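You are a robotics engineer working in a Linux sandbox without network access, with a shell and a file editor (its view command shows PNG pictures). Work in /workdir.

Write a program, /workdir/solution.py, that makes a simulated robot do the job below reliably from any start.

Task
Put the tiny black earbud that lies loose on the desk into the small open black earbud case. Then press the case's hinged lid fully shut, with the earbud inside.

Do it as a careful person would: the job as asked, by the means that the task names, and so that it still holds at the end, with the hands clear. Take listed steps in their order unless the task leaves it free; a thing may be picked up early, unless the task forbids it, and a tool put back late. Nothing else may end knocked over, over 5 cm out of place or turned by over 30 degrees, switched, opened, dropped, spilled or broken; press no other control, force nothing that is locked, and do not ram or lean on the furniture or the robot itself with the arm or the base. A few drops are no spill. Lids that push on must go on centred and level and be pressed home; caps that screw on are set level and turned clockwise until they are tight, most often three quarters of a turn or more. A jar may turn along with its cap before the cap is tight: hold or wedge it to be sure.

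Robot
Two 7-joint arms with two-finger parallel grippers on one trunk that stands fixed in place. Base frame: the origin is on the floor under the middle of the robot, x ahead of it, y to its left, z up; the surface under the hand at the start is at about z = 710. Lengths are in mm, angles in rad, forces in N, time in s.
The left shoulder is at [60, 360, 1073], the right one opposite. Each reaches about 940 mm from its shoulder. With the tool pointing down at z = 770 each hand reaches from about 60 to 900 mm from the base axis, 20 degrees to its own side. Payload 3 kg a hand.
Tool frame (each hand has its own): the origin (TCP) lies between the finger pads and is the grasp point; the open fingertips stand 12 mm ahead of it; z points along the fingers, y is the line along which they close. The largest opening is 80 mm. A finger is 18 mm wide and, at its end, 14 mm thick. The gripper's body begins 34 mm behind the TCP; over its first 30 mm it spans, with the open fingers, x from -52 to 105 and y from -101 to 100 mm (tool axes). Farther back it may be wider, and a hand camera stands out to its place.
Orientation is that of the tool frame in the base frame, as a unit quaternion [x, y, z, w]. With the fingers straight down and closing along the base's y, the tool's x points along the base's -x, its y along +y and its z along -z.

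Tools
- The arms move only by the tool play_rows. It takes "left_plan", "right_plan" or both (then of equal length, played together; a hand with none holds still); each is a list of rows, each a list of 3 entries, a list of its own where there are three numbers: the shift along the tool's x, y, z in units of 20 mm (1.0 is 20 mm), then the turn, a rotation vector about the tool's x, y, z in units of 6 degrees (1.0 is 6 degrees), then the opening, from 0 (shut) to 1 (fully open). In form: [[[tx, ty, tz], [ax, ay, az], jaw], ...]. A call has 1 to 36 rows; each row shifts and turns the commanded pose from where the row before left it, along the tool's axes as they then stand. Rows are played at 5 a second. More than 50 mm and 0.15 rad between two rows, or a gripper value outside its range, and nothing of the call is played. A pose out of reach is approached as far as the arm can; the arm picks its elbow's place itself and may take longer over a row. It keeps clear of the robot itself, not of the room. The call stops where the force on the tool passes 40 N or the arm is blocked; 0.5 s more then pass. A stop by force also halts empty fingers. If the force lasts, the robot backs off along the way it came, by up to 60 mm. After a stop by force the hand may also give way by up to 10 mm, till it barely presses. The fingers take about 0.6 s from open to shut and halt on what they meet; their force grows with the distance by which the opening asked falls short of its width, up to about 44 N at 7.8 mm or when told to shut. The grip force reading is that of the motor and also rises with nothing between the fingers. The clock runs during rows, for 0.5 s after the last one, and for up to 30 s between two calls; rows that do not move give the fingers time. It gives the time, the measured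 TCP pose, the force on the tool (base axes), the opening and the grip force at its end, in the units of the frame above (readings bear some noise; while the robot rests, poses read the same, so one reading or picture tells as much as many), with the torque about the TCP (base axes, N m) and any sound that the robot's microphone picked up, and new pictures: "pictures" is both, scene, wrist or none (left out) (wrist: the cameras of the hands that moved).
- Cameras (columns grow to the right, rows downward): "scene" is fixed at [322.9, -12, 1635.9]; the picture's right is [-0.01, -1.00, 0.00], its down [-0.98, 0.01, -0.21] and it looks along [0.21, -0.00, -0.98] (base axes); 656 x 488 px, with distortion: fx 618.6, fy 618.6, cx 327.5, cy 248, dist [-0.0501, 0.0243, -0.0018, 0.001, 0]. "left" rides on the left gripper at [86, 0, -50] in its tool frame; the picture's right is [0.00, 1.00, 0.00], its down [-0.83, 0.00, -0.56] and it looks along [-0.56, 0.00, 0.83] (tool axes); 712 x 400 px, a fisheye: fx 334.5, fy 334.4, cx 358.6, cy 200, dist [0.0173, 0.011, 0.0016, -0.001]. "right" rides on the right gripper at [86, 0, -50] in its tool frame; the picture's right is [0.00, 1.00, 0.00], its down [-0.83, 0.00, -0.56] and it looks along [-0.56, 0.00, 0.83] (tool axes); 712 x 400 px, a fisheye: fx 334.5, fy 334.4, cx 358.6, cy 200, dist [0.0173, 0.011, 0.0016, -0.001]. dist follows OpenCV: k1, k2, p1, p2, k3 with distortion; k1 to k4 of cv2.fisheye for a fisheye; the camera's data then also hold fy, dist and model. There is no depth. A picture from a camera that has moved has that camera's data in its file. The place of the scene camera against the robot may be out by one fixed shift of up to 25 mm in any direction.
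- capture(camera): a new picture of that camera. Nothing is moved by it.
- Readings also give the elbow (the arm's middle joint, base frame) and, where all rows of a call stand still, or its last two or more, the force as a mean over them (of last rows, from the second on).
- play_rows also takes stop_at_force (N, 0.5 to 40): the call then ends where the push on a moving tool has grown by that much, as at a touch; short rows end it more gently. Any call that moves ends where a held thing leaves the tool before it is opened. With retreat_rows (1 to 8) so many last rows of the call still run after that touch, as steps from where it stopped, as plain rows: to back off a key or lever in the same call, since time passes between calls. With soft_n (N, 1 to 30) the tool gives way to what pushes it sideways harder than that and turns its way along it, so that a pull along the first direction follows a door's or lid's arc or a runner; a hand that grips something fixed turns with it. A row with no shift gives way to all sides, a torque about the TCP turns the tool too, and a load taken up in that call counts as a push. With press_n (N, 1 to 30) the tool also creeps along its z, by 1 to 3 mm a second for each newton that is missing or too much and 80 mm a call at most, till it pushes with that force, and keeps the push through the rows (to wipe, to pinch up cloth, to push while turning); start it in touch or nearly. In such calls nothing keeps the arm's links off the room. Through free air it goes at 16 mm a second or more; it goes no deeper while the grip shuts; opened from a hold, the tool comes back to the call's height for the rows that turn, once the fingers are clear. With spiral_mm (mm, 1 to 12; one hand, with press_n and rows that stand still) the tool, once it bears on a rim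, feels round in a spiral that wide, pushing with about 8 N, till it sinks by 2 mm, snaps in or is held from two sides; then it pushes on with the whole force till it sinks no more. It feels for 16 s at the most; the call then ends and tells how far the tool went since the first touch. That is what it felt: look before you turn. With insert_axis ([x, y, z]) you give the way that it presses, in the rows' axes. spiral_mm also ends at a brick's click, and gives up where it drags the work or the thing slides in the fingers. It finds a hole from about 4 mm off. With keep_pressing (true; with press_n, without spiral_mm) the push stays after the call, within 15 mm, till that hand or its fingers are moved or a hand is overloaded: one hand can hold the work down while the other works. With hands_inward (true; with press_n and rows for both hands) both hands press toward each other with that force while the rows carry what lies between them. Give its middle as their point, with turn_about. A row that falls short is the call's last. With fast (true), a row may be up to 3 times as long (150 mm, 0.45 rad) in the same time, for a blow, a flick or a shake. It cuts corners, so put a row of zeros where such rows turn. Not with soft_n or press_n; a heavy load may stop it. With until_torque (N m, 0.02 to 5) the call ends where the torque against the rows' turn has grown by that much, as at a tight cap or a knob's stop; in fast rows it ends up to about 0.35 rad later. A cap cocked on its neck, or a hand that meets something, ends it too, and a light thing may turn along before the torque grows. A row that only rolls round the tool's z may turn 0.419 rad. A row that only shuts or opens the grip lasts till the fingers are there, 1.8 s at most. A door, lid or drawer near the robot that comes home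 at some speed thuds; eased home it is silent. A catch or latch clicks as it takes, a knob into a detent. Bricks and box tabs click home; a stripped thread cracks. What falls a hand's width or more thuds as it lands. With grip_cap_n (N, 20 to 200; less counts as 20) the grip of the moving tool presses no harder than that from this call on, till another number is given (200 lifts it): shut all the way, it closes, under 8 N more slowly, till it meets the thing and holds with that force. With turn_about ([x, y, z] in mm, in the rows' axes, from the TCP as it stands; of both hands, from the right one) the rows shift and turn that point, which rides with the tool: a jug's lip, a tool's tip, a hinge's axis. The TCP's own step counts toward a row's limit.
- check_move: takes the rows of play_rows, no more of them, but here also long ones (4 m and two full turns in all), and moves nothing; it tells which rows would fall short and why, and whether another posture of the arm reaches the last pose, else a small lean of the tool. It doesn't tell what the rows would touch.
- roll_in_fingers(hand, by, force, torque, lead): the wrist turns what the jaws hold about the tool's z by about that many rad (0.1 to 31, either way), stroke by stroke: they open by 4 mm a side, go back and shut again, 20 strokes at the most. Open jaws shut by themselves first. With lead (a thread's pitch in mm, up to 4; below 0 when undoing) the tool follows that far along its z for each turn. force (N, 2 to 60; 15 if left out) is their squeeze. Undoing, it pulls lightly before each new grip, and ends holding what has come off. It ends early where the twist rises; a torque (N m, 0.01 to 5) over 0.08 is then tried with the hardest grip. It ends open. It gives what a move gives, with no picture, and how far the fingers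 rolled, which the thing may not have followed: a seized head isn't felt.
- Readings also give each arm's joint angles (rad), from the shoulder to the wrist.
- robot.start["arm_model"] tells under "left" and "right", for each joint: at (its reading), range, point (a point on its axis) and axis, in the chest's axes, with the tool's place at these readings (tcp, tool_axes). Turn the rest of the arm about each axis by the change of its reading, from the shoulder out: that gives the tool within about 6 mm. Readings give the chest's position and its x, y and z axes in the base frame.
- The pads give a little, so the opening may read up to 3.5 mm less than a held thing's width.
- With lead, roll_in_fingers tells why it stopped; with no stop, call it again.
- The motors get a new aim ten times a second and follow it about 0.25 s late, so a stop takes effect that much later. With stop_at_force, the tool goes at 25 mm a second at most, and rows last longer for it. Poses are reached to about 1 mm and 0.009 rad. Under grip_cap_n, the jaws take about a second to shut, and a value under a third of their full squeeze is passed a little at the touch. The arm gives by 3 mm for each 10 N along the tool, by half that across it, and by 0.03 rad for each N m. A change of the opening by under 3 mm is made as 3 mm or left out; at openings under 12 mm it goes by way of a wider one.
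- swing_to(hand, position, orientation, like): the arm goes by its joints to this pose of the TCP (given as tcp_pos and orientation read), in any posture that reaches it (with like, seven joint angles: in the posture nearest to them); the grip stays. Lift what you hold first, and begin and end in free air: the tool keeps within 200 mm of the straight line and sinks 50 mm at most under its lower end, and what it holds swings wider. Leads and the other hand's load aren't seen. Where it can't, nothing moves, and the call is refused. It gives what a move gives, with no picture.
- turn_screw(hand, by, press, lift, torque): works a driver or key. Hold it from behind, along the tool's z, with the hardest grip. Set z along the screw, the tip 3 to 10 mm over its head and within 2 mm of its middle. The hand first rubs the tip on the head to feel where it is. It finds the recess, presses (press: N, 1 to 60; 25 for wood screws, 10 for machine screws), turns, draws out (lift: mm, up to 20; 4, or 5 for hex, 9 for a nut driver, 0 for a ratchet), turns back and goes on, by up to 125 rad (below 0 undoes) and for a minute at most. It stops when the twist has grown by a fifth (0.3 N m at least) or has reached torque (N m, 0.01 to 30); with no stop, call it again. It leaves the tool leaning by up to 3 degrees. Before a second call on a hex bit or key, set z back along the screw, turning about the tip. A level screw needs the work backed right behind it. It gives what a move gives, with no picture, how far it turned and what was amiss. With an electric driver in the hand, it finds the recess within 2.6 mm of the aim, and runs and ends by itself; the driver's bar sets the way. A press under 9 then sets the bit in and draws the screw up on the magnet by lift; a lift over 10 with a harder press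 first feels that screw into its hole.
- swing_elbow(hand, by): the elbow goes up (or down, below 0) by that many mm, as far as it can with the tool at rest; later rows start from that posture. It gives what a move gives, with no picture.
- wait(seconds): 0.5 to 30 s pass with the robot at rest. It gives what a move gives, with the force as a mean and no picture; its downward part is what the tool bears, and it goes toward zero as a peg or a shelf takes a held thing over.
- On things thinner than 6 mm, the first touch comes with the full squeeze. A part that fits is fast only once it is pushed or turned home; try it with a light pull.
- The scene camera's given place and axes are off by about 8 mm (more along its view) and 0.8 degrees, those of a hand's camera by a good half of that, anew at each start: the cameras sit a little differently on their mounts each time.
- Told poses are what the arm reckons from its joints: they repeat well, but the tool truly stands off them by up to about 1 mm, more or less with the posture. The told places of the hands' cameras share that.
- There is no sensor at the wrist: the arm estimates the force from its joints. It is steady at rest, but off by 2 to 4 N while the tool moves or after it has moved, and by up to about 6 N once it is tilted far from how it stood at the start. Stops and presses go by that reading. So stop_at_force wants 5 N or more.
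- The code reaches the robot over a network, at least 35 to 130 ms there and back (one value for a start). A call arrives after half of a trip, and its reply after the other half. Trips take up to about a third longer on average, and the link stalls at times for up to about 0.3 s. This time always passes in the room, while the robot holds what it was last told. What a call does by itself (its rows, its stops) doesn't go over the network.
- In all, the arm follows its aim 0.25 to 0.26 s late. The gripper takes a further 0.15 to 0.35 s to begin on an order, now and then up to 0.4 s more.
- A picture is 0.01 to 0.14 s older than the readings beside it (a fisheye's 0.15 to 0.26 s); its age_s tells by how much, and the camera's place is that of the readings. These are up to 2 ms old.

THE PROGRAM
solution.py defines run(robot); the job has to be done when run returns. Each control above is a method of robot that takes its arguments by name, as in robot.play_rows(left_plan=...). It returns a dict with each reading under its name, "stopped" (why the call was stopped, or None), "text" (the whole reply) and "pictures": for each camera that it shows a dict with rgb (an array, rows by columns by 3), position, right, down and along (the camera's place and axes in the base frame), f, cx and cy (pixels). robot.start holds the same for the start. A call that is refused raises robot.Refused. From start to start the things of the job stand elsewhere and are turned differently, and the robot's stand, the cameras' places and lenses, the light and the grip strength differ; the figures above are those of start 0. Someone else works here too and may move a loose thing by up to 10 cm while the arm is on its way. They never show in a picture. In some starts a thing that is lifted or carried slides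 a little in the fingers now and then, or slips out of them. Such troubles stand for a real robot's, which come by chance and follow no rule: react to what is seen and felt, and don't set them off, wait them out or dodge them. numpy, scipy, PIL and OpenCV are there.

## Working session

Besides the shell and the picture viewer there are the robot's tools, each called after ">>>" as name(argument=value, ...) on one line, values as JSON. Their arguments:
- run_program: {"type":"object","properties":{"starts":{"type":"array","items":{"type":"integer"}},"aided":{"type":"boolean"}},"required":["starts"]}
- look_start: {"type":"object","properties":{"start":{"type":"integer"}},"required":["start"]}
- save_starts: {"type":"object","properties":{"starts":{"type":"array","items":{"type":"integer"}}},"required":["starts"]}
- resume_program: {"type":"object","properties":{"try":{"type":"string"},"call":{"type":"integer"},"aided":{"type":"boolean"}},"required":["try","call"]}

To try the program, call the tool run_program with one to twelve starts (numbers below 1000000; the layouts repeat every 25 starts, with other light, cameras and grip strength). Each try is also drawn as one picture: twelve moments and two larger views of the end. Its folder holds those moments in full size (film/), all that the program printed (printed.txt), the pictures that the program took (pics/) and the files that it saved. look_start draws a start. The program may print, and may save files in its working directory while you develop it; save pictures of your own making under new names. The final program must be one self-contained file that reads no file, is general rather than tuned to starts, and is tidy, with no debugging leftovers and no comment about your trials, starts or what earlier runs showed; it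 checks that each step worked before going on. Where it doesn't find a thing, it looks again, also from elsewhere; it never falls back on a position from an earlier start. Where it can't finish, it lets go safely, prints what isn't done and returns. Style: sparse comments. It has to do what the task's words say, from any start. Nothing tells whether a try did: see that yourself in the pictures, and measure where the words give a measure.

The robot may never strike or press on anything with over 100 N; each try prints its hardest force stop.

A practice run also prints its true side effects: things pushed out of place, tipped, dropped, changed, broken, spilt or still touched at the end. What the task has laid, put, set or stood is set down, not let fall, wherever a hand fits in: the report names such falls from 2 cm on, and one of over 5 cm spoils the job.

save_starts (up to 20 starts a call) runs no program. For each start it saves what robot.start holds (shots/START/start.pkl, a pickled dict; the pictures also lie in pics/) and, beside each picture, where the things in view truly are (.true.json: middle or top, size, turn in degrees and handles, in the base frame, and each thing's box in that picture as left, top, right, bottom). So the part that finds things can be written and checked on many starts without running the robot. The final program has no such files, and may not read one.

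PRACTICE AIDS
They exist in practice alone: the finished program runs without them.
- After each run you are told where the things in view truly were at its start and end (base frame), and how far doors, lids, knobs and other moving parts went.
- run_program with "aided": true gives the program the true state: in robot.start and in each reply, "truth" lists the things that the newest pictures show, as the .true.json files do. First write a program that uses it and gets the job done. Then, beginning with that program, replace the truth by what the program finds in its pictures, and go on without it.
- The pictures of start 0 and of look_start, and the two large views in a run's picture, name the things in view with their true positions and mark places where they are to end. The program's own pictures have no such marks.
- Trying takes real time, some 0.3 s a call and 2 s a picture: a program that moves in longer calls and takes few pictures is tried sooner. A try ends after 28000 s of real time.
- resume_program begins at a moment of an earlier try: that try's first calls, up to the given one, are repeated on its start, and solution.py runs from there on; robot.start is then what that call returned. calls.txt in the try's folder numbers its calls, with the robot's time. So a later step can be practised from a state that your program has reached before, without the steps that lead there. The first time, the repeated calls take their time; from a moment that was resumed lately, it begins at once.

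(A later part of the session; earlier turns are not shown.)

```bash
cd /workdir; cat src/d_plan.py
```

```text
# ---------------------------------------------------------------- strokes: a few poses that do one thing, with a cost

def corners(strokes):
    return np.swapaxes(strokes, 0, 1)


def steps(strokes, step=7):
    """The poses along the strokes, last first."""
    return np.concatenate([between(corners(strokes), step)[::-1], strokes[None, :, 0]])


def keeps(poses, *rules):
    """Which strokes, given as their poses step by step, obey every rule (gap, shape, margin)."""
    clear = np.ones(poses.shape[1], bool)
    for step in poses:
        for gap, shape, margin in rules:
            clear[clear] = least(gap, shape, step[clear]) > margin
    return clear


def open_case_gap(points):
    return case_gap(points, np.array([0, 0, 0, 0, LID_OPEN]))


def dipping(goal, rise, slant=1):
    """Strokes that come down to the goal, along the fingers or (slant 0) upright."""
    down = tool_axes(goal)[..., 2]
    down[:, :2] *= np.reshape(slant, (-1, 1))
    return np.stack([shifted(goal, down * (rise / down[:, 2])[:, None]), goal], 1)


def tip_over(spot, height, yaw, pitch, side):
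    """Poses with a fingertip's lowest part at that spot; side 0 is both fingers, shut."""
    poses = np.c_[np.zeros((len(yaw), 2)), height + tip_drop(pitch), yaw, pitch, 80 * np.abs(side)]
    tip = np.c_[-8.75 * np.sign(pitch), 47 * side, np.full(len(yaw), 12)]
    poses[:, :2] = spot - np.einsum("nij,nj->ni", tool_axes(poses), tip)[:, :2]
    return poses


def pick_strokes(bud):
    """Grips from all sides. Off centre, one finger sweeps the earbud to the other."""
    grips = np.array([(46, 0), (64, 16), (64, -16), (80, 22), (80, -22), (80, 27), (80, -27)])
    hovers = np.array([(0, 30, 0), (25, 25, 4), (-25, 25, 4), (40, 12, 9), (-40, 12, 9)])
    yaw, pitch, grip, hover = combine(range(0, 360, 6), PITCHES, range(len(grips)), range(len(hovers))).T
    (opening, aside), (back, up, penalty) = grips[grip.astype(int)].T, hovers[hover.astype(int)].T
    goal = np.c_[bud[:2] + heading(yaw - 90) * aside[:, None], bud[2] + 1.5 + tip_drop(pitch), yaw, pitch, opening]
    cost = penalty + (pitch / 12) ** 2 + (aside / 7) ** 2 + (wrap(yaw - bud[3], 90) / 7) ** 2
    cost += np.abs(wrap(yaw - bud[3], 180)) / 45
    return np.stack([shifted(goal, np.c_[heading(yaw) * back[:, None], up]), goal], 1), cost


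@functools.cache
def insert_strokes(grip_pitch, width, shallow):
    """In the case's frame, each as deep as it can go or (shallow) with the fingers hardly past the rim.

    Only jaws that close along the case's length fit in. An earbud that is let go at a tilt, or clips
    the rim, tumbles and may end upright in the lid's way.
    """
    cargo, found, costs = held_bud(grip_pitch), [], []
    left = combine(range(0, 360, 10), PITCHES, (0, -10, 10))
    left = left[np.abs(left[:, 1] - grip_pitch) <= np.where(left[:, 0] % 180 == 90, 24, 0)]
    for fall, across in combine((1, 3, 5, 8, 11) * (not shallow) + (14, 17.5, 21, 26, 31), (0, -2, 2)):
        yaw, pitch, along = left.T
        goal = np.c_[np.zeros((len(left), 3)), yaw, pitch, np.full(len(left), width)]
        goal[:, 2] = CASE_FLOOR + fall + np.maximum(tip_drop(pitch) - 1.5, -placed(cargo, goal)[..., 2].min(1))
        fingers, bud = placed(FINGERS, goal), placed(cargo, goal)
        sunk = np.hstack([np.where(fingers[..., 2:] < CASE_RIM, fingers, bud[:, :1]), bud])[..., :2]
        goal[:, :2] = np.c_[along, 0 * along + across] - (sunk.min(1) + sunk.max(1)) / 2
        strokes = dipping(goal, max(CASE_RIM + 11 - CASE_FLOOR - fall, 6))
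        fit = keeps(steps(strokes), (open_case_gap, FINGERS, 2), (open_case_gap, cargo, 0.8), (open_case_gap, PALM, 4))
        fit[fit] = keeps(steps(opened(strokes[fit], width + RELEASE)), (open_case_gap, FINGERS, 0.7))
        cost = (pitch / 12) ** 2 + np.abs(along) / 3 + across ** 2 + np.abs(pitch - grip_pitch) * (0.2 + fall / 4)
        found.append(strokes[fit])
        costs.append(cost[fit] + 1.3 * fall + 40 * (fall > 20))
        left = left[~fit]
    return np.concatenate(found), np.concatenate(costs)


def lid_spot(length, depth, angle):
    """Where a point of the lid lies, that far from the hinge and from the lid's rim."""
    return HINGE + turn("x", -angle) @ [0, -length, depth]


@functools.cache
def shut_strokes(angle):
    """In the case's frame: a fingertip rides on the lid as it turns.

    The hinge is too stiff for a level push, which would only slide the case. So an upright lid is
    drawn over by its top edge while the finger bears on it; after that it can be pressed down.
    """
    yaw, pitch, side, along = combine(range(0, 360, 10), PITCHES, (0, 1, -1), (0, -10, 10)).T
    ahead, aside = np.abs(heading(yaw)).T
    sole = np.where(side, 7, 14) * ahead + 8.75 * aside * (pitch == 0)  # half the tip's lowest part, across the case
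    if angle > UPRIGHT:
        spots = [lid_spot(LID_LENGTH, 6, stage) + [0, 0, 1] for stage in (angle, (angle + LEANING) / 2, LEANING)]
        back = -sole  # a load on the edge's far side would hold the lid open
    else:
        spots = [lid_spot(27, LID, stage) for stage in (angle, angle / 2, 0)]
        back = sole
    spots = [spots[0] + [0, 0, 16], *spots, spots[-1] * [1, 1, 0] + [0, 0, spots[0][2] + 8]]
    strokes = np.stack([tip_over(np.c_[along, across + back], height, yaw, pitch, side) for _, across, height in spots], 1)
    fit = keeps(corners(strokes), (open_case_gap, PALM, 4))
    cost = (pitch / 12) ** 2 + (14 - sole) / 2 + 4 * np.abs(side) + np.abs(along) / 3
    return strokes[fit], cost[fit]


def riding(pose, case, end):
    """From above the lid: the poses that keep the fingertip on it, without slipping, till it stands at end."""
    poses, count = [], int((case[4] - end) / 5) + 2
    forward = np.r_[heading(case[3] - 90), 0] * np.radians(case[4] - end) / (count - 1)
    for angle in np.linspace(case[4], end, count):
        for _ in range(8):
            gaps = lid_gap(points := placed(TIP_SKIN, pose), [*case[:4], angle])
            pose = raised(pose, -gaps.min())
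        poses.append(pose)
        pose = shifted(pose, forward * (points[gaps.argmin(), 2] - case[2] - CASE_RIM))
    return np.array(poses)


@functools.cache
def hook_strokes(along):
    """In the case's frame: one finger dips into it, that far from its middle."""
    found, costs = [], []
    left = combine(range(0, 360, 10), PITCHES, (1, -1), (0, 1))
    for depth, inward, across in combine((9, 6), (0, 4), (0, -4, 4)):
        yaw, pitch, side, slant = left.T
        goal = tip_over(np.array([along - np.sign(along) * inward, across]), CASE_RIM - depth, yaw, pitch, side)
        strokes = dipping(goal, depth + 7, slant)
        fit = keeps(steps(strokes), (open_case_gap, FINGERS, 2.2))
        fit[fit] = keeps(corners(strokes[fit]), (open_case_gap, PALM, 6))
        found.append(strokes[fit])
        costs.append(((pitch / 12) ** 2 + inward / 2 + abs(across) / 2 + 9 - depth)[fit])
        left = left[~fit]
    return np.concatenate(found), np.concatenate(costs)


@functools.cache
def clasp_strokes():
    """In the case's frame: grips on the shut case, across it or end to end."""
    side, skew, pitch, along, slant = combine(range(0, 360, 90), (0, -12, 12, -24, 24), PITCHES,
                                              (0, -9, 9, -16, 16), (1, 0, 2)).T
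    endwise = side % 180 > 0
    goal = np.c_[along, 0 * along, 3 + tip_drop(pitch), side + skew, pitch, np.where(endwise, 80, 58)]
    strokes = dipping(goal, CASE_RIM + LID + 4, slant)
    fit = np.where(endwise, along == 0, np.abs(skew) < 20) & ((pitch != 0) | (slant == 1))
    fit[fit] = keeps(steps(strokes[fit]), (functools.partial(case_gap, case=np.zeros(5)), HAND, 4))
    cost = (pitch / 14) ** 2 + np.abs(along) / 3 + 8 * endwise + np.abs(skew) / 2 + np.abs(slant - 1)
    return strokes[fit], cost[fit]


def stray(places, home):
    """How far out of place a thing is; 1 is the most that it may be."""
    return np.maximum(np.linalg.norm(places[..., :2] - home[:2], axis=-1) / 50, np.abs(wrap(places[..., 3] - home[3])) / 30)


def trailed(case, along, pulls, count=12):
    """The places that the case passes while a finger inside draws it along; it swings in behind the finger."""
    places, step = [np.tile(case, (len(pulls), 1))], pulls * (1 - 6 / np.linalg.norm(pulls, axis=1, keepdims=True)) / count
    for _ in range(count):
        place = places[-1].copy()
        lever = along[:, None] * heading(place[:, 3])
        place[:, 3] += np.degrees(lever[:, 0] * step[:, 1] - lever[:, 1] * step[:, 0]) / (along ** 2 + 44 ** 2)
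        place[:, :2] += lever + step - along[:, None] * heading(place[:, 3])
        places.append(place)
    return np.array(places)


# ---------------------------------------------------------------- planning

def cheapest(graph):
    """The nodes on the cheapest way from the first to the last, or None."""
    before = sparse.csgraph.dijkstra(graph, indices=0, return_predecessors=True)[1]
    chain = [len(before) - 1]
    while chain[-1] > 0:
        chain.append(before[chain[-1]])
    return np.array(chain[::-1]) if chain[-1] == 0 else None


def shunned(poses, faults):
    return 5.0 ** (span(poses[:, None], faults) < 55).sum(1)


class Planner:
    """Chooses strokes and routes for one arm among the furniture, the case and the earbud."""

    MARGINS = np.array([ROOMY, 11.0])

    def __init__(self, arm, room, case, bud, grip=None, daring=False, wary=False, shallow=False):
        self.arm, self.room, self.case, self.bud, self.grip = arm, room, case, bud, grip
        self.daring, self.shallow, self.low = daring, shallow, grip is not None and not wary
        self.shape = HAND if grip is None else np.vstack([HAND, held_bud(grip[0])])

    def case_gap(self, points):
        return np.full(points.shape[:-1], 99.0) if self.case is None else case_gap(points, self.case)

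    def bud_gap(self, points):
        return np.full(points.shape[:-1], 99.0) if self.bud is None else bud_gap(points, self.bud)

    def gaps(self, poses):
        """For each pose, its distance from the furniture and from all else."""
        points = placed(self.shape, poses)
        low = points[..., 2] < DESK + 75
        others = np.full(low.shape, 99.0)
        others[low] = np.min([gap(points[low]) for gap in (self.room.ground_gap, self.case_gap, self.bud_gap)], 0)
        return np.stack([self.room.gap(points).min(-1), others.min(-1)], -1)

    def rank(self, strokes, cost, fits=None, tight=None, count=6):
        """The best few strokes that are safe and within reach, as (cost, stroke)."""
        tight = tight or (GRAZING if self.daring else TIGHT)
        strokes = self.arm.unwrapped(strokes)
        travel = span(self.arm.pose, strokes[:, 0])
        cost = cost + (0.01 if self.grip is None else 0.03) * travel + 2 * (travel > 12)
        order = np.argsort(cost)
        order = order[self.arm.within_reach(strokes[order]).all(1)]
        best = []
        for batch in np.array_split(order, len(order) // 400 + 1):
            if not len(batch) or len(best) >= count and best[-1][0] < cost[batch[0]]:
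                break
            batch = batch[keeps(corners(strokes[batch]), (self.room.gap, PALM[::6], tight),
                                (self.room.gap, self.shape, tight), (self.room.ground_gap, PALM, 6))]
            if len(batch) and fits:
                batch = batch[fits(strokes[batch])]
            if len(batch):
                slack, room = self.arm.foresee(self.room, corners(strokes[batch]), jump=True).min(1)
                room = np.minimum(room, least(self.room.gap, self.shape, steps(strokes[batch], 14)).min(0))
                total = cost[batch] + np.interp(room, [GRAZING, 10, ROOMY], [80, 24, 0]) + 30 * np.maximum(0.2 - slack, 0)
                good = (room > tight) & (slack > 0)
                best = sorted(best + list(zip(total[good], batch[good])))[:count]
        return [(total, strokes[number]) for total, number in best]

    def exposure(self, poses):
        """The harm if the earbud slipped here: it may bounce off the desk, and it is hard to see on the mat."""
        spot, height = poses[:, :3], poses[:, 2] - DESK
        return (self.grip is not None) * (6 * (self.room.from_edge(spot) < height / 2) + 2 * (self.room.level(spot) > DESK))

    def rates(self, poses, limits):
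        """What a mm of travel costs. The earbud is best carried low over the bare desk; else the hand flies high."""
        gaps = np.concatenate([self.gaps(part) for part in np.array_split(poses, len(poses) // 200 + 1)])
        height = poses[:, 2] - DESK
        extra = np.maximum(height - 50, 0) / 5 if self.low else np.maximum(95 - height, 0) / 25
        extra += self.exposure(poses)
        extra += ((np.maximum(self.MARGINS - gaps, 0) / [3.5, 3]) ** 2).sum(-1)
        return np.where((gaps < limits).any(-1), BARRED, 1 + extra)

    def tolls(self, a, b, limits, faults):
        """What straight legs cost."""
        poses = np.linspace(a, b, 12).reshape(-1, 6)
        return span(a, b) * (self.rates(poses, limits) * shunned(poses, faults)).reshape(12, -1).mean(0)

    def scatter(self, start, goal, count):
        """Random poses round the straight way, between the start and the goal."""
        share = RANDOM.uniform(-0.3, 1.3, (count, 1)).clip(0, 1)
        spread = RANDOM.choice([12, 25, 50, 100], (count, 1)) * [1, 1, 1, 0.3, 0.12, 0]
        spread[::2, 2] *= 0.15 if self.low else 1.3
        poses = start + share * (goal - start) + RANDOM.normal(size=(count, 6)) * spread
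        return np.vstack([start, poses[self.arm.within_reach(poses) & (poses[:, 2] > DESK + 15)], goal])

    def route(self, stroke, count):
        """A cheap free path to the stroke's start over so many random poses, as (cost, path), or None."""
        start, goal, faults = self.arm.pose, stroke[0], np.zeros((0, 6))
        limits = np.minimum(self.gaps(np.array([start, goal])).min(0) - 1, [TIGHT + 2, 5])
        nodes = self.scatter(start, goal, count)
        rate = self.rates(nodes, limits)
        nodes, rate = nodes[rate < BARRED], rate[rate < BARRED]
        length, near = spatial.KDTree(nodes * SPAN).query(nodes * SPAN, min(20, len(nodes)))
        graph = sparse.csr_array(((length * (1 + length / 60) * (rate[:, None] + rate[near]) / 2).ravel(),
                                  (np.repeat(range(len(nodes)), near.shape[1]), near.ravel())))
        graph = graph.maximum(graph.T)
        for _ in range(150):
            chain = cheapest(graph)
            if chain is None or len(faults) > min(count, 6):
                return None
            a, b = chain[:-1], chain[1:]
            barred = self.tolls(nodes[a], nodes[b], limits, faults[:0]) > BARRED / 12
            if barred.any():
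                graph[a[barred], b[barred]] = np.inf
                continue
            i, j = np.triu_indices(len(chain), 1)
            i, j = np.array([i, j])[:, (j - i < 3) | (i % 2 + j % 2 == 0) | (j == len(chain) - 1)]
            shortcuts = 25 + self.tolls(nodes[chain[i]], nodes[chain[j]], limits, faults)
            path = nodes[chain[cheapest(sparse.csr_array((shortcuts, (i, j)), (len(chain),) * 2))]]
            poses, whole = between(path, 6), np.concatenate([path[1:], stroke[1:]])
            rates, (slack, room) = self.rates(poses, limits - 1), self.arm.foresee(self.room, whole[:, None])[..., 0]
            at_work = room[len(between(path, 25)) - 1:].min()
            strained = (slack <= 0) | (room < min(room[0] - 1, np.clip(at_work - 1, GRAZING, TIGHT + 2)))
            bad = np.concatenate([poses[rates == BARRED], between([start, *whole], 25)[strained]])
            if not len(bad):
                return rates.mean() * span(path[:-1], path[1:]).sum(), path[1:]
            faults = np.vstack([faults, bad[len(bad) // 2]])
            graph.data *= shunned(nodes, faults[-1:])[graph.indices]
        return None

    def looks(self, target, yaw, distance, slant, opening):
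        """Poses from which the hand's camera has a free view of the target in the middle of its picture."""
        swing, tilt, scale = combine(range(-120, 121, 15), range(-30, 16, 5), (0.85, 1, 1.15, 1.4)).T
        poses = opened(np.c_[np.zeros((len(swing), 3)), yaw + swing, 34 - slant + tilt, 0 * swing], opening)
        axes = tool_axes(poses)
        eyes = target - (scale * distance)[:, None] * (axes @ SIGHT)
        poses[:, :3] = eyes - axes @ CAMERA
        view = self.room.gap(np.linspace(eyes, target + [0, 0, 25], 20)).min(0)
        cost = np.abs(swing) + np.abs(tilt) + 100 * np.abs(scale - 1) + 4 * np.maximum(30 - view, 0)
        high = keeps(poses[None], (self.room.ground_gap, HAND, 70))
        return self.rank(poses[high, None], (cost + 10 * self.exposure(poses))[high], tight=25)

    def picks(self):
        def fits(strokes):
            closing = [strokes[:, -1] * [1, 1, 1, 1, 1, share] for share in (0.7, 0.45, 0.2)]
            return keeps(np.concatenate([closing, steps(strokes, 12)]),
                         (self.room.ground_gap, FINGERS, 1.2), (self.case_gap, HAND, 4))

        strokes, cost = pick_strokes(self.bud)
        prospects = self.prospects()
        cost += np.interp(strokes[:, -1, 4], PITCHES, np.minimum(prospects - prospects.min(), REGRIP))
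        spot = strokes[:, -1, :3]
        good = (self.room.level(spot) == self.bud[2]) & (self.room.from_edge(spot) > 8)
        return self.rank(strokes[good], cost[good], fits)

    def lays(self):
        """Strokes that set the held earbud down on the bare desk."""
        bay, (pitch, width) = self.room.bay(sky=35), self.grip
        crowding = np.maximum(70 - self.room.sky(bay), 0) + np.maximum(110 - np.linalg.norm(bay - self.case[:3], axis=1), 0)
        spot, yaw = combine(range(len(bay)), range(0, 360, 30)).T.astype(int)
        goal = np.c_[bay[spot] + [0, 0, 2 + tip_drop(pitch)], yaw, np.tile([pitch, width], (len(yaw), 1))]
        strokes = dipping(goal, 25, 0)
        clear = keeps(corners(strokes), (self.case_gap, FINGERS, 25), (self.case_gap, PALM, 10))
        return self.rank(strokes[clear], crowding[spot[clear]] / 2)

    def inserts(self, grip=None, **options):
        strokes, cost = insert_strokes(*grip or self.grip, self.shallow)
        return self.rank(attach(strokes, self.case), cost, **options)

    def prospects(self):
        """What putting the earbud in will cost after a grip at each pitch."""
        return np.array([(self.inserts((pitch, 15), count=1) or [(BARRED,)])[0][0] for pitch in PITCHES])

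    def shuts(self, **options):
        strokes, cost = shut_strokes(round(self.case[4] / 4) * 4)
        return self.rank(attach(strokes, self.case), cost, **options)

    def carries(self, goals, misses):
        """Strokes that lift the shut case a little and set it down at one of those places."""
        grips, cost = clasp_strokes()
        first = attach(grips, self.case)
        fit = self.arm.within_reach(first).all(1) & keeps(corners(first), (self.room.gap, HAND, GRAZING))
        grips, cost, first = grips[fit], cost[fit], first[fit]
        lasts = [attach(grips, np.r_[goal[:3], self.case[3] + wrap(goal[3] - self.case[3])])[:, ::-1] for goal in goals]
        strokes = [np.concatenate([first, raised(first[:, 1:], 8), raised(last[:, :1], 8), last], 1) for last in lasts]
        return self.rank(np.concatenate(strokes), np.add.outer(misses, cost).ravel()) if strokes else []

    def returns(self, home):
        shifts = np.vstack([circle(radius, 0, count) for radius, count in ((0, 1), (14, 6), (26, 10), (35, 14))])
        spot, twist = combine(range(len(shifts)), (0, -10, 10, -19, 19)).T
        shifts = shifts[spot.astype(int)]
        goals = home[:4] + np.c_[shifts, twist]
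        miss = (np.linalg.norm(shifts, axis=1) / 11) ** 2 + (twist / 7) ** 2
        good = self.passable(np.array([np.broadcast_to(home[:4], goals.shape), goals]))
        return self.carries(goals[good], miss[good])

    def regrips(self, home):
        """Strokes that carry the case into the open, turned as it was at home, where any grip can be had."""
        bay = self.room.bay()
        spot, twist = combine(range(0, len(bay), 3), (0, -30, 30, -60, 60)).T
        goals = np.c_[bay[spot.astype(int)], home[3] + twist]
        return self.carries(goals, np.linalg.norm(goals[:, :2] - home[:2], axis=1) / 5 + np.abs(twist) / 2)

    def workable(self, tight):
        """Whether what is left to do can be done with the case where it stands."""
        if self.bud is not None:
            kinds = [insert_strokes(pitch, 15, self.shallow) for pitch in PITCHES[PITCHES > -30]]
            strokes, cost = map(np.concatenate, zip(*kinds))
            good = cost < (45 if tight > GRAZING else BARRED)
            if not self.rank(attach(strokes[good], self.case), cost[good], tight=tight, count=1):
                return False
        return bool(self.shuts(tight=tight, count=1))

    def pulls(self, worker, home, needed):
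        """Strokes that draw the case to where the worker's hand can get at it, or at least toward there.

        Each comes as (cost, stroke, the case's place after it).
        """
        if self.daring and not needed:
            return []
        along, length, direction = combine((-16, 16), range(30, 211, 15), range(-114, 115, 12)).T
        pulls = heading(self.case[3] + direction) * (np.sign(along) * length)[:, None]
        tracks = trailed(self.case, along, pulls)
        ends, free = tracks[-1], self.passable(tracks)

        def hooks(useful, order, extra, count, good=lambda end: True):
            found, tried = [], []
            for i in np.flatnonzero(useful)[np.argsort(order[useful])]:
                like = [j for j in tried if along[j] == along[i]]
                if len(like) < count and all(np.linalg.norm(pulls[i] - pulls[j]) > 24 for j in like) and good(ends[i]):
                    tried.append(i)
                    found += self.hooks(along[i], pulls[i], tracks[:, i], extra[i])
            return found

        extra = (length + np.maximum(120 - self.bud_gap(ends[:, :3]), 0)) / 8 + 15 * (stray(ends, home) > 0.72)
        found = hooks(free & (self.room.sky(ends) > 45), extra, extra, 5,
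                      lambda end: Planner(worker, self.room, end, self.bud, shallow=self.shallow).workable(17))
        if not any(cost < 70 for cost, *_ in found):
            now, *left = spatial.KDTree(self.room.bay()).query(np.vstack([self.case, ends])[:, :3])[0]
            found += hooks(free & (left < now - 15) & (length < 100), left + length / 2, 50 + (left + length) / 8, 8)
        return sorted(found, key=lambda entry: entry[0])[:8]

    def passable(self, track):
        """Which of the case's tracks stay away from the desk's and the mat's edges and from other things."""
        turned = np.concatenate([heading(track[..., 3]), 0 * track[..., :1]], -1)
        tips = track[..., :3] + np.multiply.outer([-16, 16], turned)
        room, clear = self.room, True
        for gap, margin in ((room.from_edge, 28), (room.from_mat_edge, 28), (self.bud_gap, 42), (room.gap, 35)):
            gaps = gap(tips).min(0)
            clear &= (gaps > np.minimum(margin, gaps[0] - 1)).all(0)
        return clear

    def hooks(self, along, pull, track, extra):
        def fits(strokes):
            clear = keeps(steps(strokes, 15), (self.room.ground_gap, FINGERS, 3), (self.bud_gap, HAND, 4))
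            for share, place in zip(np.linspace(0, 1, len(track))[2::2], track[2::2]):
                poses = strokes[None, clear, 1] + share * np.r_[pull, 0, 0, 0, 0]
                lid = functools.partial(lid_gap, case=place)
                clear[clear] = keeps(poses, (lid, PALM, 5), (lid, FINGERS, 0))
            return clear

        strokes, cost = hook_strokes(along)
        strokes = attach(strokes, self.case)
        strokes = np.concatenate([strokes, shifted(strokes[:, ::-1], np.r_[pull, 0])], 1)
        cost = cost + extra + abs(track[-1, 3] - track[0, 3]) / 8
        return [(*entry, track[-1]) for entry in self.rank(strokes, cost, fits, count=2)]
```

```bash
cd /workdir; cat src/e_job.py; cat src/c_arm.py
```

```text
# ---------------------------------------------------------------- the job

class Job:
    # High above anything that can stand on a desk in front of the robot.
    FIRST_LOOKS = np.array([[420, -150, 1090, 90, 20, 80], [400, -100, 1090, 0, 10, 80], [400, -250, 1090, 45, 10, 80.0]])
    # The spot on the desk, the heading, the distance, the slant and the opening.
    OVERVIEWS = [([120, 110, 0], 0, 400, 14, 44), ([130, 130, 0], 90, 320, 34, 10), ([170, 220, 0], 10, 300, 50, 60),
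                 ([260, 120, 0], 60, 260, 30, 60), ([150, -40, 0], 0, 280, 15, 60), ([60, 150, 0], 130, 260, 15, 60)]

    def __init__(self, robot):
        self.robot = robot
        self.arms = [Arm(robot, "right"), Arm(robot, "left")]
        self.room = self.case = self.home = self.bud = self.grip = self.way_back = None
        self.unsure = {"case", "earbud"}
        self.stowed = self.latched = self.cramped = self.ill_held = self.shallow = self.shaken = False
        self.picks = self.pulls = self.presses = self.regrips = self.false_alarms = 0
        self.glimpse = self.hunch = 0  # signs that the earbud is in the case: from pictures, from where it left the hand

    # Getting about

    def planner(self, arm=None, daring=False):
        return Planner(arm or self.arm, self.room, self.case, self.bud, self.grip, daring, bool(self.unsure), self.shallow)

    def options(self, rank, arm):
        return rank(self.planner(arm)) or [(cost + 100, *rest) for cost, *rest in rank(self.planner(arm, daring=True))]

    def offers(self, rank, extra=lambda arm: 0):
        """Each hand that has strokes for a step, with them, the best first."""
        offers = [(arm, self.options(rank, arm)) for arm in self.arms if arm is self.arm or self.grip is None]
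        return sorted((offer for offer in offers if offer[1]),
                      key=lambda offer: offer[1][0][0] + 8 * (offer[0] is not self.arm) + extra(offer[0]))

    def go(self, ranked):
        """Travel to the start of the best stroke that has a route; returns its entry, or None."""
        planner = self.planner()
        for entry in ranked:
            length = span(self.arm.pose, entry[1][0])
            routes = [(0, entry[1][:1])] if length < 12 else []
            for count, fair in ((0, 0), (2500, 1.7), (25000, 4)):
                if not routes or min(route[0] for route in routes) > fair * (length + 60):
                    routes += filter(None, [planner.route(entry[1], count)])
            if routes:
                self.way_back = None
                self.arm.move(*min(routes, key=lambda route: route[0])[1], step=22)
                return entry
        return None

    def park(self):
        offsets = combine([0], [0], (0, -110, -220), range(-180, 180, 45), (0, -20, 20), [0])
        if not self.go(self.planner().rank(self.arm.home + offsets[:, None], span(0, offsets) / 25)):
            raise OutOfReach("no safe way to draw the hand back")

    def approach(self, what, thing, rank, offers=None):
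        """Hover at the start of a stroke and make sure that the thing is still there; returns the entry's rest."""
        for arm, ranked in self.offers(rank) if offers is None else offers:
            if arm is not self.arm:
                self.park()
                self.arm = arm
                if not arm.calibrated:
                    self.calibrate()
                ranked = self.options(rank, arm)
            if entry := self.go(ranked):
                stroke = shifted(entry[1], np.broadcast_to(self.confirm(thing), entry[1][:, :3].shape))
                self.arm.move(stroke[0])
                self.way_back = stroke[0]
                return stroke, *entry[2:]
        raise OutOfReach(f"no safe way to {what}")

    # Looking

    def look(self):
        self.arm.rest()
        picture = self.robot.capture(camera=self.arm.side)["pictures"][self.arm.side]
        return View(picture, *self.arm.measured(), self.arm.read("width"), self.arm.mount, self.grip is not None)

    def tour(self, outlooks):
        """A view from each of the outlooks that the hand can get to."""
        for *outlook, opening in outlooks:
            if self.go(self.planner().looks(*outlook, opening if self.grip is None else self.grip[1])):
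                yield self.look()

    def overviews(self):
        return [(to_world(np.array(spot, float), self.room.corner), yaw + self.room.corner[3], *rest)
                for spot, yaw, *rest in self.OVERVIEWS]

    def find_desk(self):
        for arm in self.arms:
            arm.move(arm.home, step=35)
        views = []
        for pose, yaws in zip(self.FIRST_LOOKS, ([0], [0], range(-24, 25, 3))):
            self.arm.move(pose, step=35)
            views.append(self.look().mask(None))
            corner = sweep(views, desk_outline, combine(range(200, 800, 140), (-230, -90, 50), [DESK], yaws), 70, 5)[0]
            if match(views, desk_outline, corner, NO_SHIFT, 5)[0] > 0.65:
                self.room = Room(corner)
                return
        raise Retry("the desk is not in view")

    def calibrate(self):
        views, score, corner = [], 0, None
        for view in self.tour(self.overviews()):
            views.append(view)
            if len(views) > 1:
                score, corner = calibrate(views, self.room)
            if score > 0.82:
                break
        if score < 0.6:
            raise Retry("the pictures don't fit the desk")
        if not any(arm.calibrated for arm in self.arms):
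            self.room.corner = corner
        self.arm.calibrated = True
        self.search(views)

    def search(self, views):
        if "case" in self.unsure:
            # The lower the lid, the more the case looks like itself turned round.
            yaws = self.case[3] + np.arange(-75, 76, 15) if self.stowed else range(0, 360, 15)
            score, case = find_case(views, self.room, yaws, [0] if self.latched else range(0, 101, 20))
            if score < 0.7:
                return
            case[4] = np.clip(case[4], 0, LID_OPEN)
            self.case, self.home = case, case.copy() if self.home is None else self.home
            self.unsure.remove("case")
        if "earbud" in self.unsure:
            score, bud = find_bud(views, self.room, self.case)
            if score > 0.7:
                self.bud, self.hunch, self.glimpse = bud, 0, 0
                self.unsure.remove("earbud")
            elif self.picks:
                self.glimpse = max(self.glimpse, filled(views[-1], self.case))
                if self.hunch == 1 and self.glimpse > 0.6:
                    self.stowed, self.unsure = True, set()

    def survey(self):
        """Look for what may have moved: first where it was, then all over the desk."""
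        last, yaw = self.case if "case" in self.unsure or self.bud is None else self.bud, self.arm.pose[3]
        if self.bud is None and self.grip is None and self.picks and not self.stowed:
            yaw = self.case[3] + 90 + np.clip(wrap(yaw - self.case[3] - 90), -90, 90)  # not from behind the lid
        near = [] if last is None else [(last[:3], yaw, 190, 17, 60), (last[:3], yaw + 80, 230, 17, 60)]
        for view in self.tour(near + self.overviews()):
            self.search([view])
            if not self.unsure:
                return
        if self.unsure == {"earbud"} and self.glimpse + self.hunch > 0.64:  # it lies nowhere else
            self.stowed, self.unsure = True, set()
        else:
            raise Retry(f"the {min(self.unsure)} is nowhere to be seen")

    def confirm(self, thing):
        """The slight shift by which the thing's place is corrected."""
        outline, place = (case_outline, self.case) if thing == "case" else (bud_outline, self.bud)
        score, rival, shift = slip(self.look().mask(self.room), outline, place)
        if score < 0.45 - 0.1 * self.false_alarms or rival > 0.17 + 0.1 * self.false_alarms:
            self.false_alarms += 1
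            raise Retry(f"the {thing} is not seen where it was")
        self.false_alarms = 0
        place[:3] += shift
        return shift

    # Handling

    def lower(self, goal, short):
        """Go down gently; a touch up to that far short of the goal counts as arriving."""
        try:
            self.arm.move(goal, stop_at_force=9)
        except Retry:
            if self.arm.pose[2] > goal[2] + short:
                raise

    def pull(self, worker, needed=True):
        """Draw the case into the open, with one finger in it."""
        if self.pulls > 5:
            raise OutOfReach("drawing the case out makes no room")
        rank = functools.partial(Planner.pulls, worker=worker, home=self.home, needed=needed)
        (_, hook, end, way_out), case = self.approach("draw the case out", "case", rank)
        self.lower(hook, 1)
        self.way_back, self.pulls = None, self.pulls + 1
        self.arm.move(end, way_out)
        self.case = case
        self.unsure.add("case")

    def pick(self, offers):
        (hover, goal), = self.approach("grip the earbud", "earbud", Planner.picks, offers)
        self.lower(goal, 2)
        width = self.arm.squeeze()
        if not 9 < width < 23:
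            raise Retry("the earbud is not between the fingers")
        self.grip, self.bud, self.picks = (goal[4], round(width)), None, self.picks + 1
        self.arm.move(opened(hover, width))
        self.ill_held = width > 19 or self.picks < 3 and askew(self.look(), goal[4]) > 0.6

    def fetch(self):
        """Pick the earbud up, once the same hand can get at the case."""
        cramped, self.cramped = self.cramped, False
        roomy = {arm: not cramped and self.planner(arm).workable(12) for arm in self.arms}
        offers = self.offers(Planner.picks, lambda arm: 60 * (not roomy[arm]))
        worker = offers[0][0] if offers else self.arm
        if roomy[worker] if offers else bud_gap(self.case[:3], self.bud) > 130:
            return self.pick(offers)
        try:
            self.pull(worker, needed=cramped or not offers or not self.planner(worker).workable(TIGHT))
        except OutOfReach:
            self.pick([offer for offer in self.offers(Planner.picks) if self.planner(offer[0]).workable(GRAZING)])

    def set_down(self, goal, short):
        self.lower(goal, short)
        if self.arm.read("width") < 8:
            raise Retry("nothing is between the fingers")
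        self.arm.release(max(self.arm.read("width"), goal[5] - 2) + RELEASE)
        return self.arm.pose[5]

    def insert(self, offers):
        (hover, goal), = self.approach("put the earbud in", "case", Planner.inserts, offers)
        self.ill_held = self.shallow = True  # if it meets the rim: grip anew, and don't go as deep again
        opening = self.set_down(goal, self.case[2] + CASE_RIM - 6 + tip_drop(goal[4]) - goal[2])
        self.grip, self.shallow, self.hunch, self.unsure = None, False, 1, {"case", "earbud"}
        self.arm.move(opened(hover, opening))

    def lay_down(self):
        """Set the earbud back on the desk; returns whether there was a way to."""
        if entry := self.go(self.planner().lays()):
            self.way_back, goal = entry[1]
            opening = self.set_down(goal, 10)
            self.grip, self.bud, self.unsure = None, np.r_[goal[:2], DESK, goal[3]], {"case", "earbud"}
            self.arm.move(opened(self.way_back, opening))
        return bool(entry)

    def deliver(self):
        """Put the earbud in, or lay it down where a better grip can be had."""
        offers = self.offers(Planner.inserts)
        cost = offers[0][1][0][0] if offers else BARRED
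        poor = self.ill_held or cost > self.planner().prospects()[PITCHES > -30].min() + REGRIP * self.picks
        if poor and self.picks < 5 and self.lay_down():
            return
        try:
            self.insert(offers)
        except OutOfReach:
            self.cramped = True
            if not self.lay_down():
                raise

    def feel(self, pose):
        """Come down on a surface expected at this pose; returns how much higher it lies."""
        self.arm.move(raised(pose, 3), step=4, hold=2)
        unloaded = self.arm.read("ft_force")[2]
        for depth in np.arange(0, 5, 0.8):
            self.arm.move(raised(pose, -depth), step=1.5, hold=2)
            rise = self.arm.read("tcp_pos")[2] - pose[2]
            if rise + depth > 1 and self.arm.read("ft_force")[2] - unloaded > 2.5:
                return rise
        raise Retry("the finger did not meet the lid")

    def shut(self):
        stroke, = self.approach("shut the lid", "case", Planner.shuts)
        self.arm.clicked = False
        if self.case[4] > UPRIGHT:
            arc = riding(stroke[0], self.case, LEANING)
            arc = raised(arc, self.feel(arc[0]))
            arc[:, 2] -= np.interp(np.linspace(self.case[4], LEANING, len(arc)), [55, 68, 78], [0.8, 1.5, 2.6])
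            self.arm.move(arc[0], hold=2)
            self.arm.move(*arc, step=2)
            self.case[4] = LEANING
        else:
            arc = riding(stroke[0], self.case, 0)
            self.presses += 1
            self.arm.move(raised(arc[0], 3), *raised(arc, -1), raised(arc[-1], -1.5 - self.presses), step=3, hold=2)
            self.latched, self.case[4] = self.case[4] == 0, 0  # a lid that was home already makes no sound
        self.arm.move(stroke[-1])
        self.latched |= self.arm.clicked
        self.unsure.add("case")

    def close(self):
        if self.presses > 4:
            raise OutOfReach("the lid does not stay down")
        try:
            self.shut()
        except OutOfReach:
            if self.case[4] < 85:
                raise
            self.pull(self.arm)

    def carry(self, rank):
        (_, grip, *carry, way_out), = self.approach("put the case back", "case", functools.partial(rank, home=self.home))
        self.lower(grip, 2)
        if self.arm.squeeze() < 25:
            raise Retry("the case is not between the fingers")
        self.way_back = None
        self.arm.move(*carry[:-1])
        self.set_down(opened(carry[-1], min(grip[5] - 3, 77)), 12)
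        self.case[:4] = np.r_[to_world(to_local(self.case[:3], grip), carry[-1]), self.case[3] + carry[-1][3] - grip[3]]
        self.unsure.add("case")
        self.arm.move(way_out)

    def put_back(self):
        try:
            self.carry(Planner.returns)
        except OutOfReach:
            if self.regrips > 1:
                raise
            self.regrips += 1
            self.carry(Planner.regrips)

    def recover(self):
        """Let go of anything but a well held earbud, back out, and trust no place."""
        self.shaken, way_back, self.way_back = False, self.way_back, None
        self.arm.rest()
        width = self.arm.read("width")
        if self.arm.squeezing and (self.grip is None or width < 8):
            self.grip, self.hunch = None, 0.15 * (np.linalg.norm(self.arm.pose[:2] - self.case[:2]) < 45)
            self.arm.release(min(width + 10, 80))
        if self.grip is None or not self.ill_held:
            self.unsure |= {"case"} if self.stowed or self.grip else {"case", "earbud"}
        if way_back is None:
            way_back = dipping(self.arm.pose[None], max(DESK + 48 - self.arm.pose[2], 0))[0, 0]
        self.arm.move(opened(way_back, self.arm.pose[5]))

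    # What comes next

    def left_to_do(self):
        astray = self.case is not None and stray(self.case, self.home) > 0.86
        steps = [(not self.stowed, "the earbud is not in the case", self.fetch if self.grip is None else self.deliver),
                 (not self.latched or self.case[4] > 20, "the lid is not shut", self.close),
                 (astray, "the case is out of its place", self.put_back)]
        return [step[1:] for step in steps if step[0]]

    def next_step(self):
        needs = [(self.shaken, self.recover), (self.room is None, self.find_desk),
                 (not self.arm.calibrated, self.calibrate), (self.unsure, self.survey)]
        return next(iter([step for needed, step in needs if needed] + [step for _, step in self.left_to_do()]), None)

    def work(self):
        patience = 60
        while patience > 0 and (step := self.next_step()):
            patience -= 1
            try:
                step()
            except Retry as trouble:
                print(f"Trying again: {trouble}.")
                self.shaken, self.cramped = True, isinstance(trouble, OutOfReach)
                patience -= 8 if self.cramped else 1

    def leave(self):
        """Set down whatever is held and clear the hand."""
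        for _ in range(3):
            try:
                if self.shaken:
                    self.recover()
                if self.grip is None or self.lay_down():
                    return self.room and self.park()
            except Retry:
                self.shaken = True
        print("Not done: the hand is not drawn back.")


def run(robot):
    job = Job(robot)
    job.work()
    job.leave()
    lacking = [text for text, _ in job.left_to_do()]
    print(f"Not done: {'; '.join(lacking)}." if lacking else "Done: the earbud is in the case and the lid is shut.")

# ---------------------------------------------------------------- one arm

class Arm:
    def __init__(self, robot, side):
        self.robot, self.side = robot, side
        model = robot.start["arm_model"][side]
        chest, origin = np.array(robot.start["chest axes"]), np.array(robot.start["chest position"])
        self.zero, self.limits = np.array(model["at"]), np.array(model["range"])
        self.pivots, self.axes = np.array(model["point"]) @ chest + origin, unit(np.array(model["axis"]) @ chest)
        self.tcp, self.tool = np.array(model["tcp"]) @ chest + origin, (np.array(model["tool_axes"]) @ chest).T
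        self.home = np.array([390, 440 if side == "left" else -440, 1080, 0, 0, 80.0])
        self.mount = np.zeros(6)
        self.calibrated = self.squeezing = self.clicked = False
        self.reply = robot.start
        self.pose = np.zeros(6)
        self.resync()

    def receive(self, reply):
        self.reply = reply
        self.clicked |= any(line.startswith("heard") and "click" in line for line in reply["text"].splitlines())

    def read(self, name):
        return np.array(self.reply[f"{self.side}_{name}"], float)

    def measured(self):
        return self.read("tcp_pos"), Rotation.from_quat(self.read("orientation")).as_matrix()

    def resync(self):
        self.aim = position, axes = self.measured()
        yaw = np.degrees(np.arctan2(-axes[0, 1], axes[1, 1]))
        pitch = np.degrees(np.arctan2(axes[2, 0], -axes[2, 2]))
        self.pose = np.r_[position, self.pose[3] + wrap(yaw - self.pose[3]), pitch, self.read("width")]

    def play(self, poses, hold=0, **options):
        """One row for each pose; a stop raises Retry."""
        poses = list(poses) + [poses[-1]] * hold
        for first in range(0, len(poses), 36):
            rows = []
            for pose in poses[first:first + 36]:
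                (position, axes), self.aim, self.pose = self.aim, (pose[:3], tool_axes(pose)), pose
                twist = Rotation.from_matrix(axes.T @ self.aim[1]).as_rotvec(degrees=True)
                jaw = 0.0 if self.squeezing else float(np.clip(pose[5] / 80, 0, 1))
                rows.append([((pose[:3] - position) @ axes / 20).tolist(), (twist / 6).tolist(), jaw])
            try:
                self.receive(self.robot.play_rows(**{f"{self.side}_plan": rows}, **options))
            except self.robot.Refused as refusal:
                self.resync()
                raise Retry(f"a move was refused: {refusal}")
            if self.reply["stopped"] or "now the measured one" in self.reply["text"]:
                self.resync()
                raise Retry(f"the arm stopped: {self.reply['stopped']}")

    def move(self, *path, step=8.0, **options):
        poses = []
        for goal in path:
            start = poses[-1] if poses else self.pose
            if span(start, goal) > 0.01 or not poses:
                poses += [*between(np.array([start, goal]), step), goal]
        self.play(poses, **options)

    def rest(self):
        self.receive(self.robot.wait(seconds=0.5))

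    def squeeze(self):
        self.squeezing = True
        self.play([self.pose], hold=9, grip_cap_n=20)
        self.pose = opened(self.pose, self.read("width"))
        return self.pose[5]

    def release(self, opening):
        self.squeezing = False
        self.play([opened(self.pose, opening)], hold=4)

    def unwrapped(self, strokes):
        """The strokes with their yaw in the turn that suits the last joint."""
        way = np.sign(self.axes[6] @ self.tool[:, 2])
        middle = self.pose[3] + way * np.degrees(self.read("joint angles")[6] - self.limits[6].mean())
        strokes = strokes.copy()
        strokes[..., 3] += middle + wrap(strokes[:, :1, 3] - middle) - strokes[:, :1, 3]
        return strokes

    def within_reach(self, poses):
        """A quick test: whether the wrist can lie within an arm's length of the shoulder."""
        along = tool_axes(poses)[..., 2]
        offset = poses[..., :3] - 207 * along - self.pivots[0]
        ahead = (offset * along).sum(-1)
        return np.hypot(np.linalg.norm(offset - ahead[..., None] * along, axis=-1) - 88, ahead) < 716

    def chain(self, joints):
        axes, shift = np.tile(np.eye(3), (len(joints), 1, 1)), np.zeros((len(joints), 3))
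        pivots, hinges = [], []
        for pivot, axis, angle in zip(self.pivots, self.axes, (joints - self.zero).T):
            pivots.append(axes @ pivot + shift)
            hinges.append(axes @ axis)
            axes = axes @ Rotation.from_rotvec(np.outer(angle, axis)).as_matrix()
            shift = pivots[-1] - axes @ pivot
        return axes @ self.tcp + shift, axes @ self.tool, np.array(pivots), np.array(hinges)

    def foresee(self, room, path, jump=False):
        """The joint travel left (rad; below 0 out of reach) and the links' gap, step by step along paths.

        The arm is moved as its controller would. With jump, the way to a path's first pose doesn't count.
        """
        path = np.concatenate([np.broadcast_to(self.pose, path[:1].shape), path])
        joints = np.tile(self.read("joint angles"), (path.shape[1], 1))
        low, high = self.limits.T.copy()
        low[3] = 0.6  # the arm is stretched out near this elbow angle
        slack, gaps = [], []
        lead = len(between(path[:2], 25)) - 1 if jump else 0
        for poses in between(path, 25):
            for sweep in range(5):
                tcp, axes, pivots, hinges = self.chain(joints)
                twist = Rotation.from_matrix(tool_axes(poses) @ np.swapaxes(axes, 1, 2)).as_rotvec()
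                error = np.c_[(poses[:, :3] - tcp) / 1000, twist]
                jacobian = np.concatenate([np.cross(hinges, tcp - pivots) / 1000, hinges], -1).transpose(1, 2, 0)
                square = jacobian @ np.swapaxes(jacobian, 1, 2) + 1e-5 * np.eye(6)
                change = (np.swapaxes(jacobian, 1, 2) @ np.linalg.solve(square, error[..., None]))[..., 0]
                joints = joints + change / np.maximum(np.abs(change).max(1, keepdims=True) / 0.3, 1)
                if sweep and np.mean(np.abs(error).max(1) < 0.02) > 0.9:
                    break
            elbow, wrist, offset = pivots[3], pivots[4], hinges[5] * 78
            links = np.array([wrist, wrist + offset, wrist + offset + 0.25 * (elbow - wrist), (wrist + elbow) / 2, elbow])
            gaps.append(room.gap(links).min(0) - LINK_RADIUS)
            slack.append(np.where(np.abs(error).max(1) > 0.02, -1, np.minimum(joints - low, high - joints).min(1) - 0.1))
        return np.array([slack[lead:], gaps[lead:]])
```

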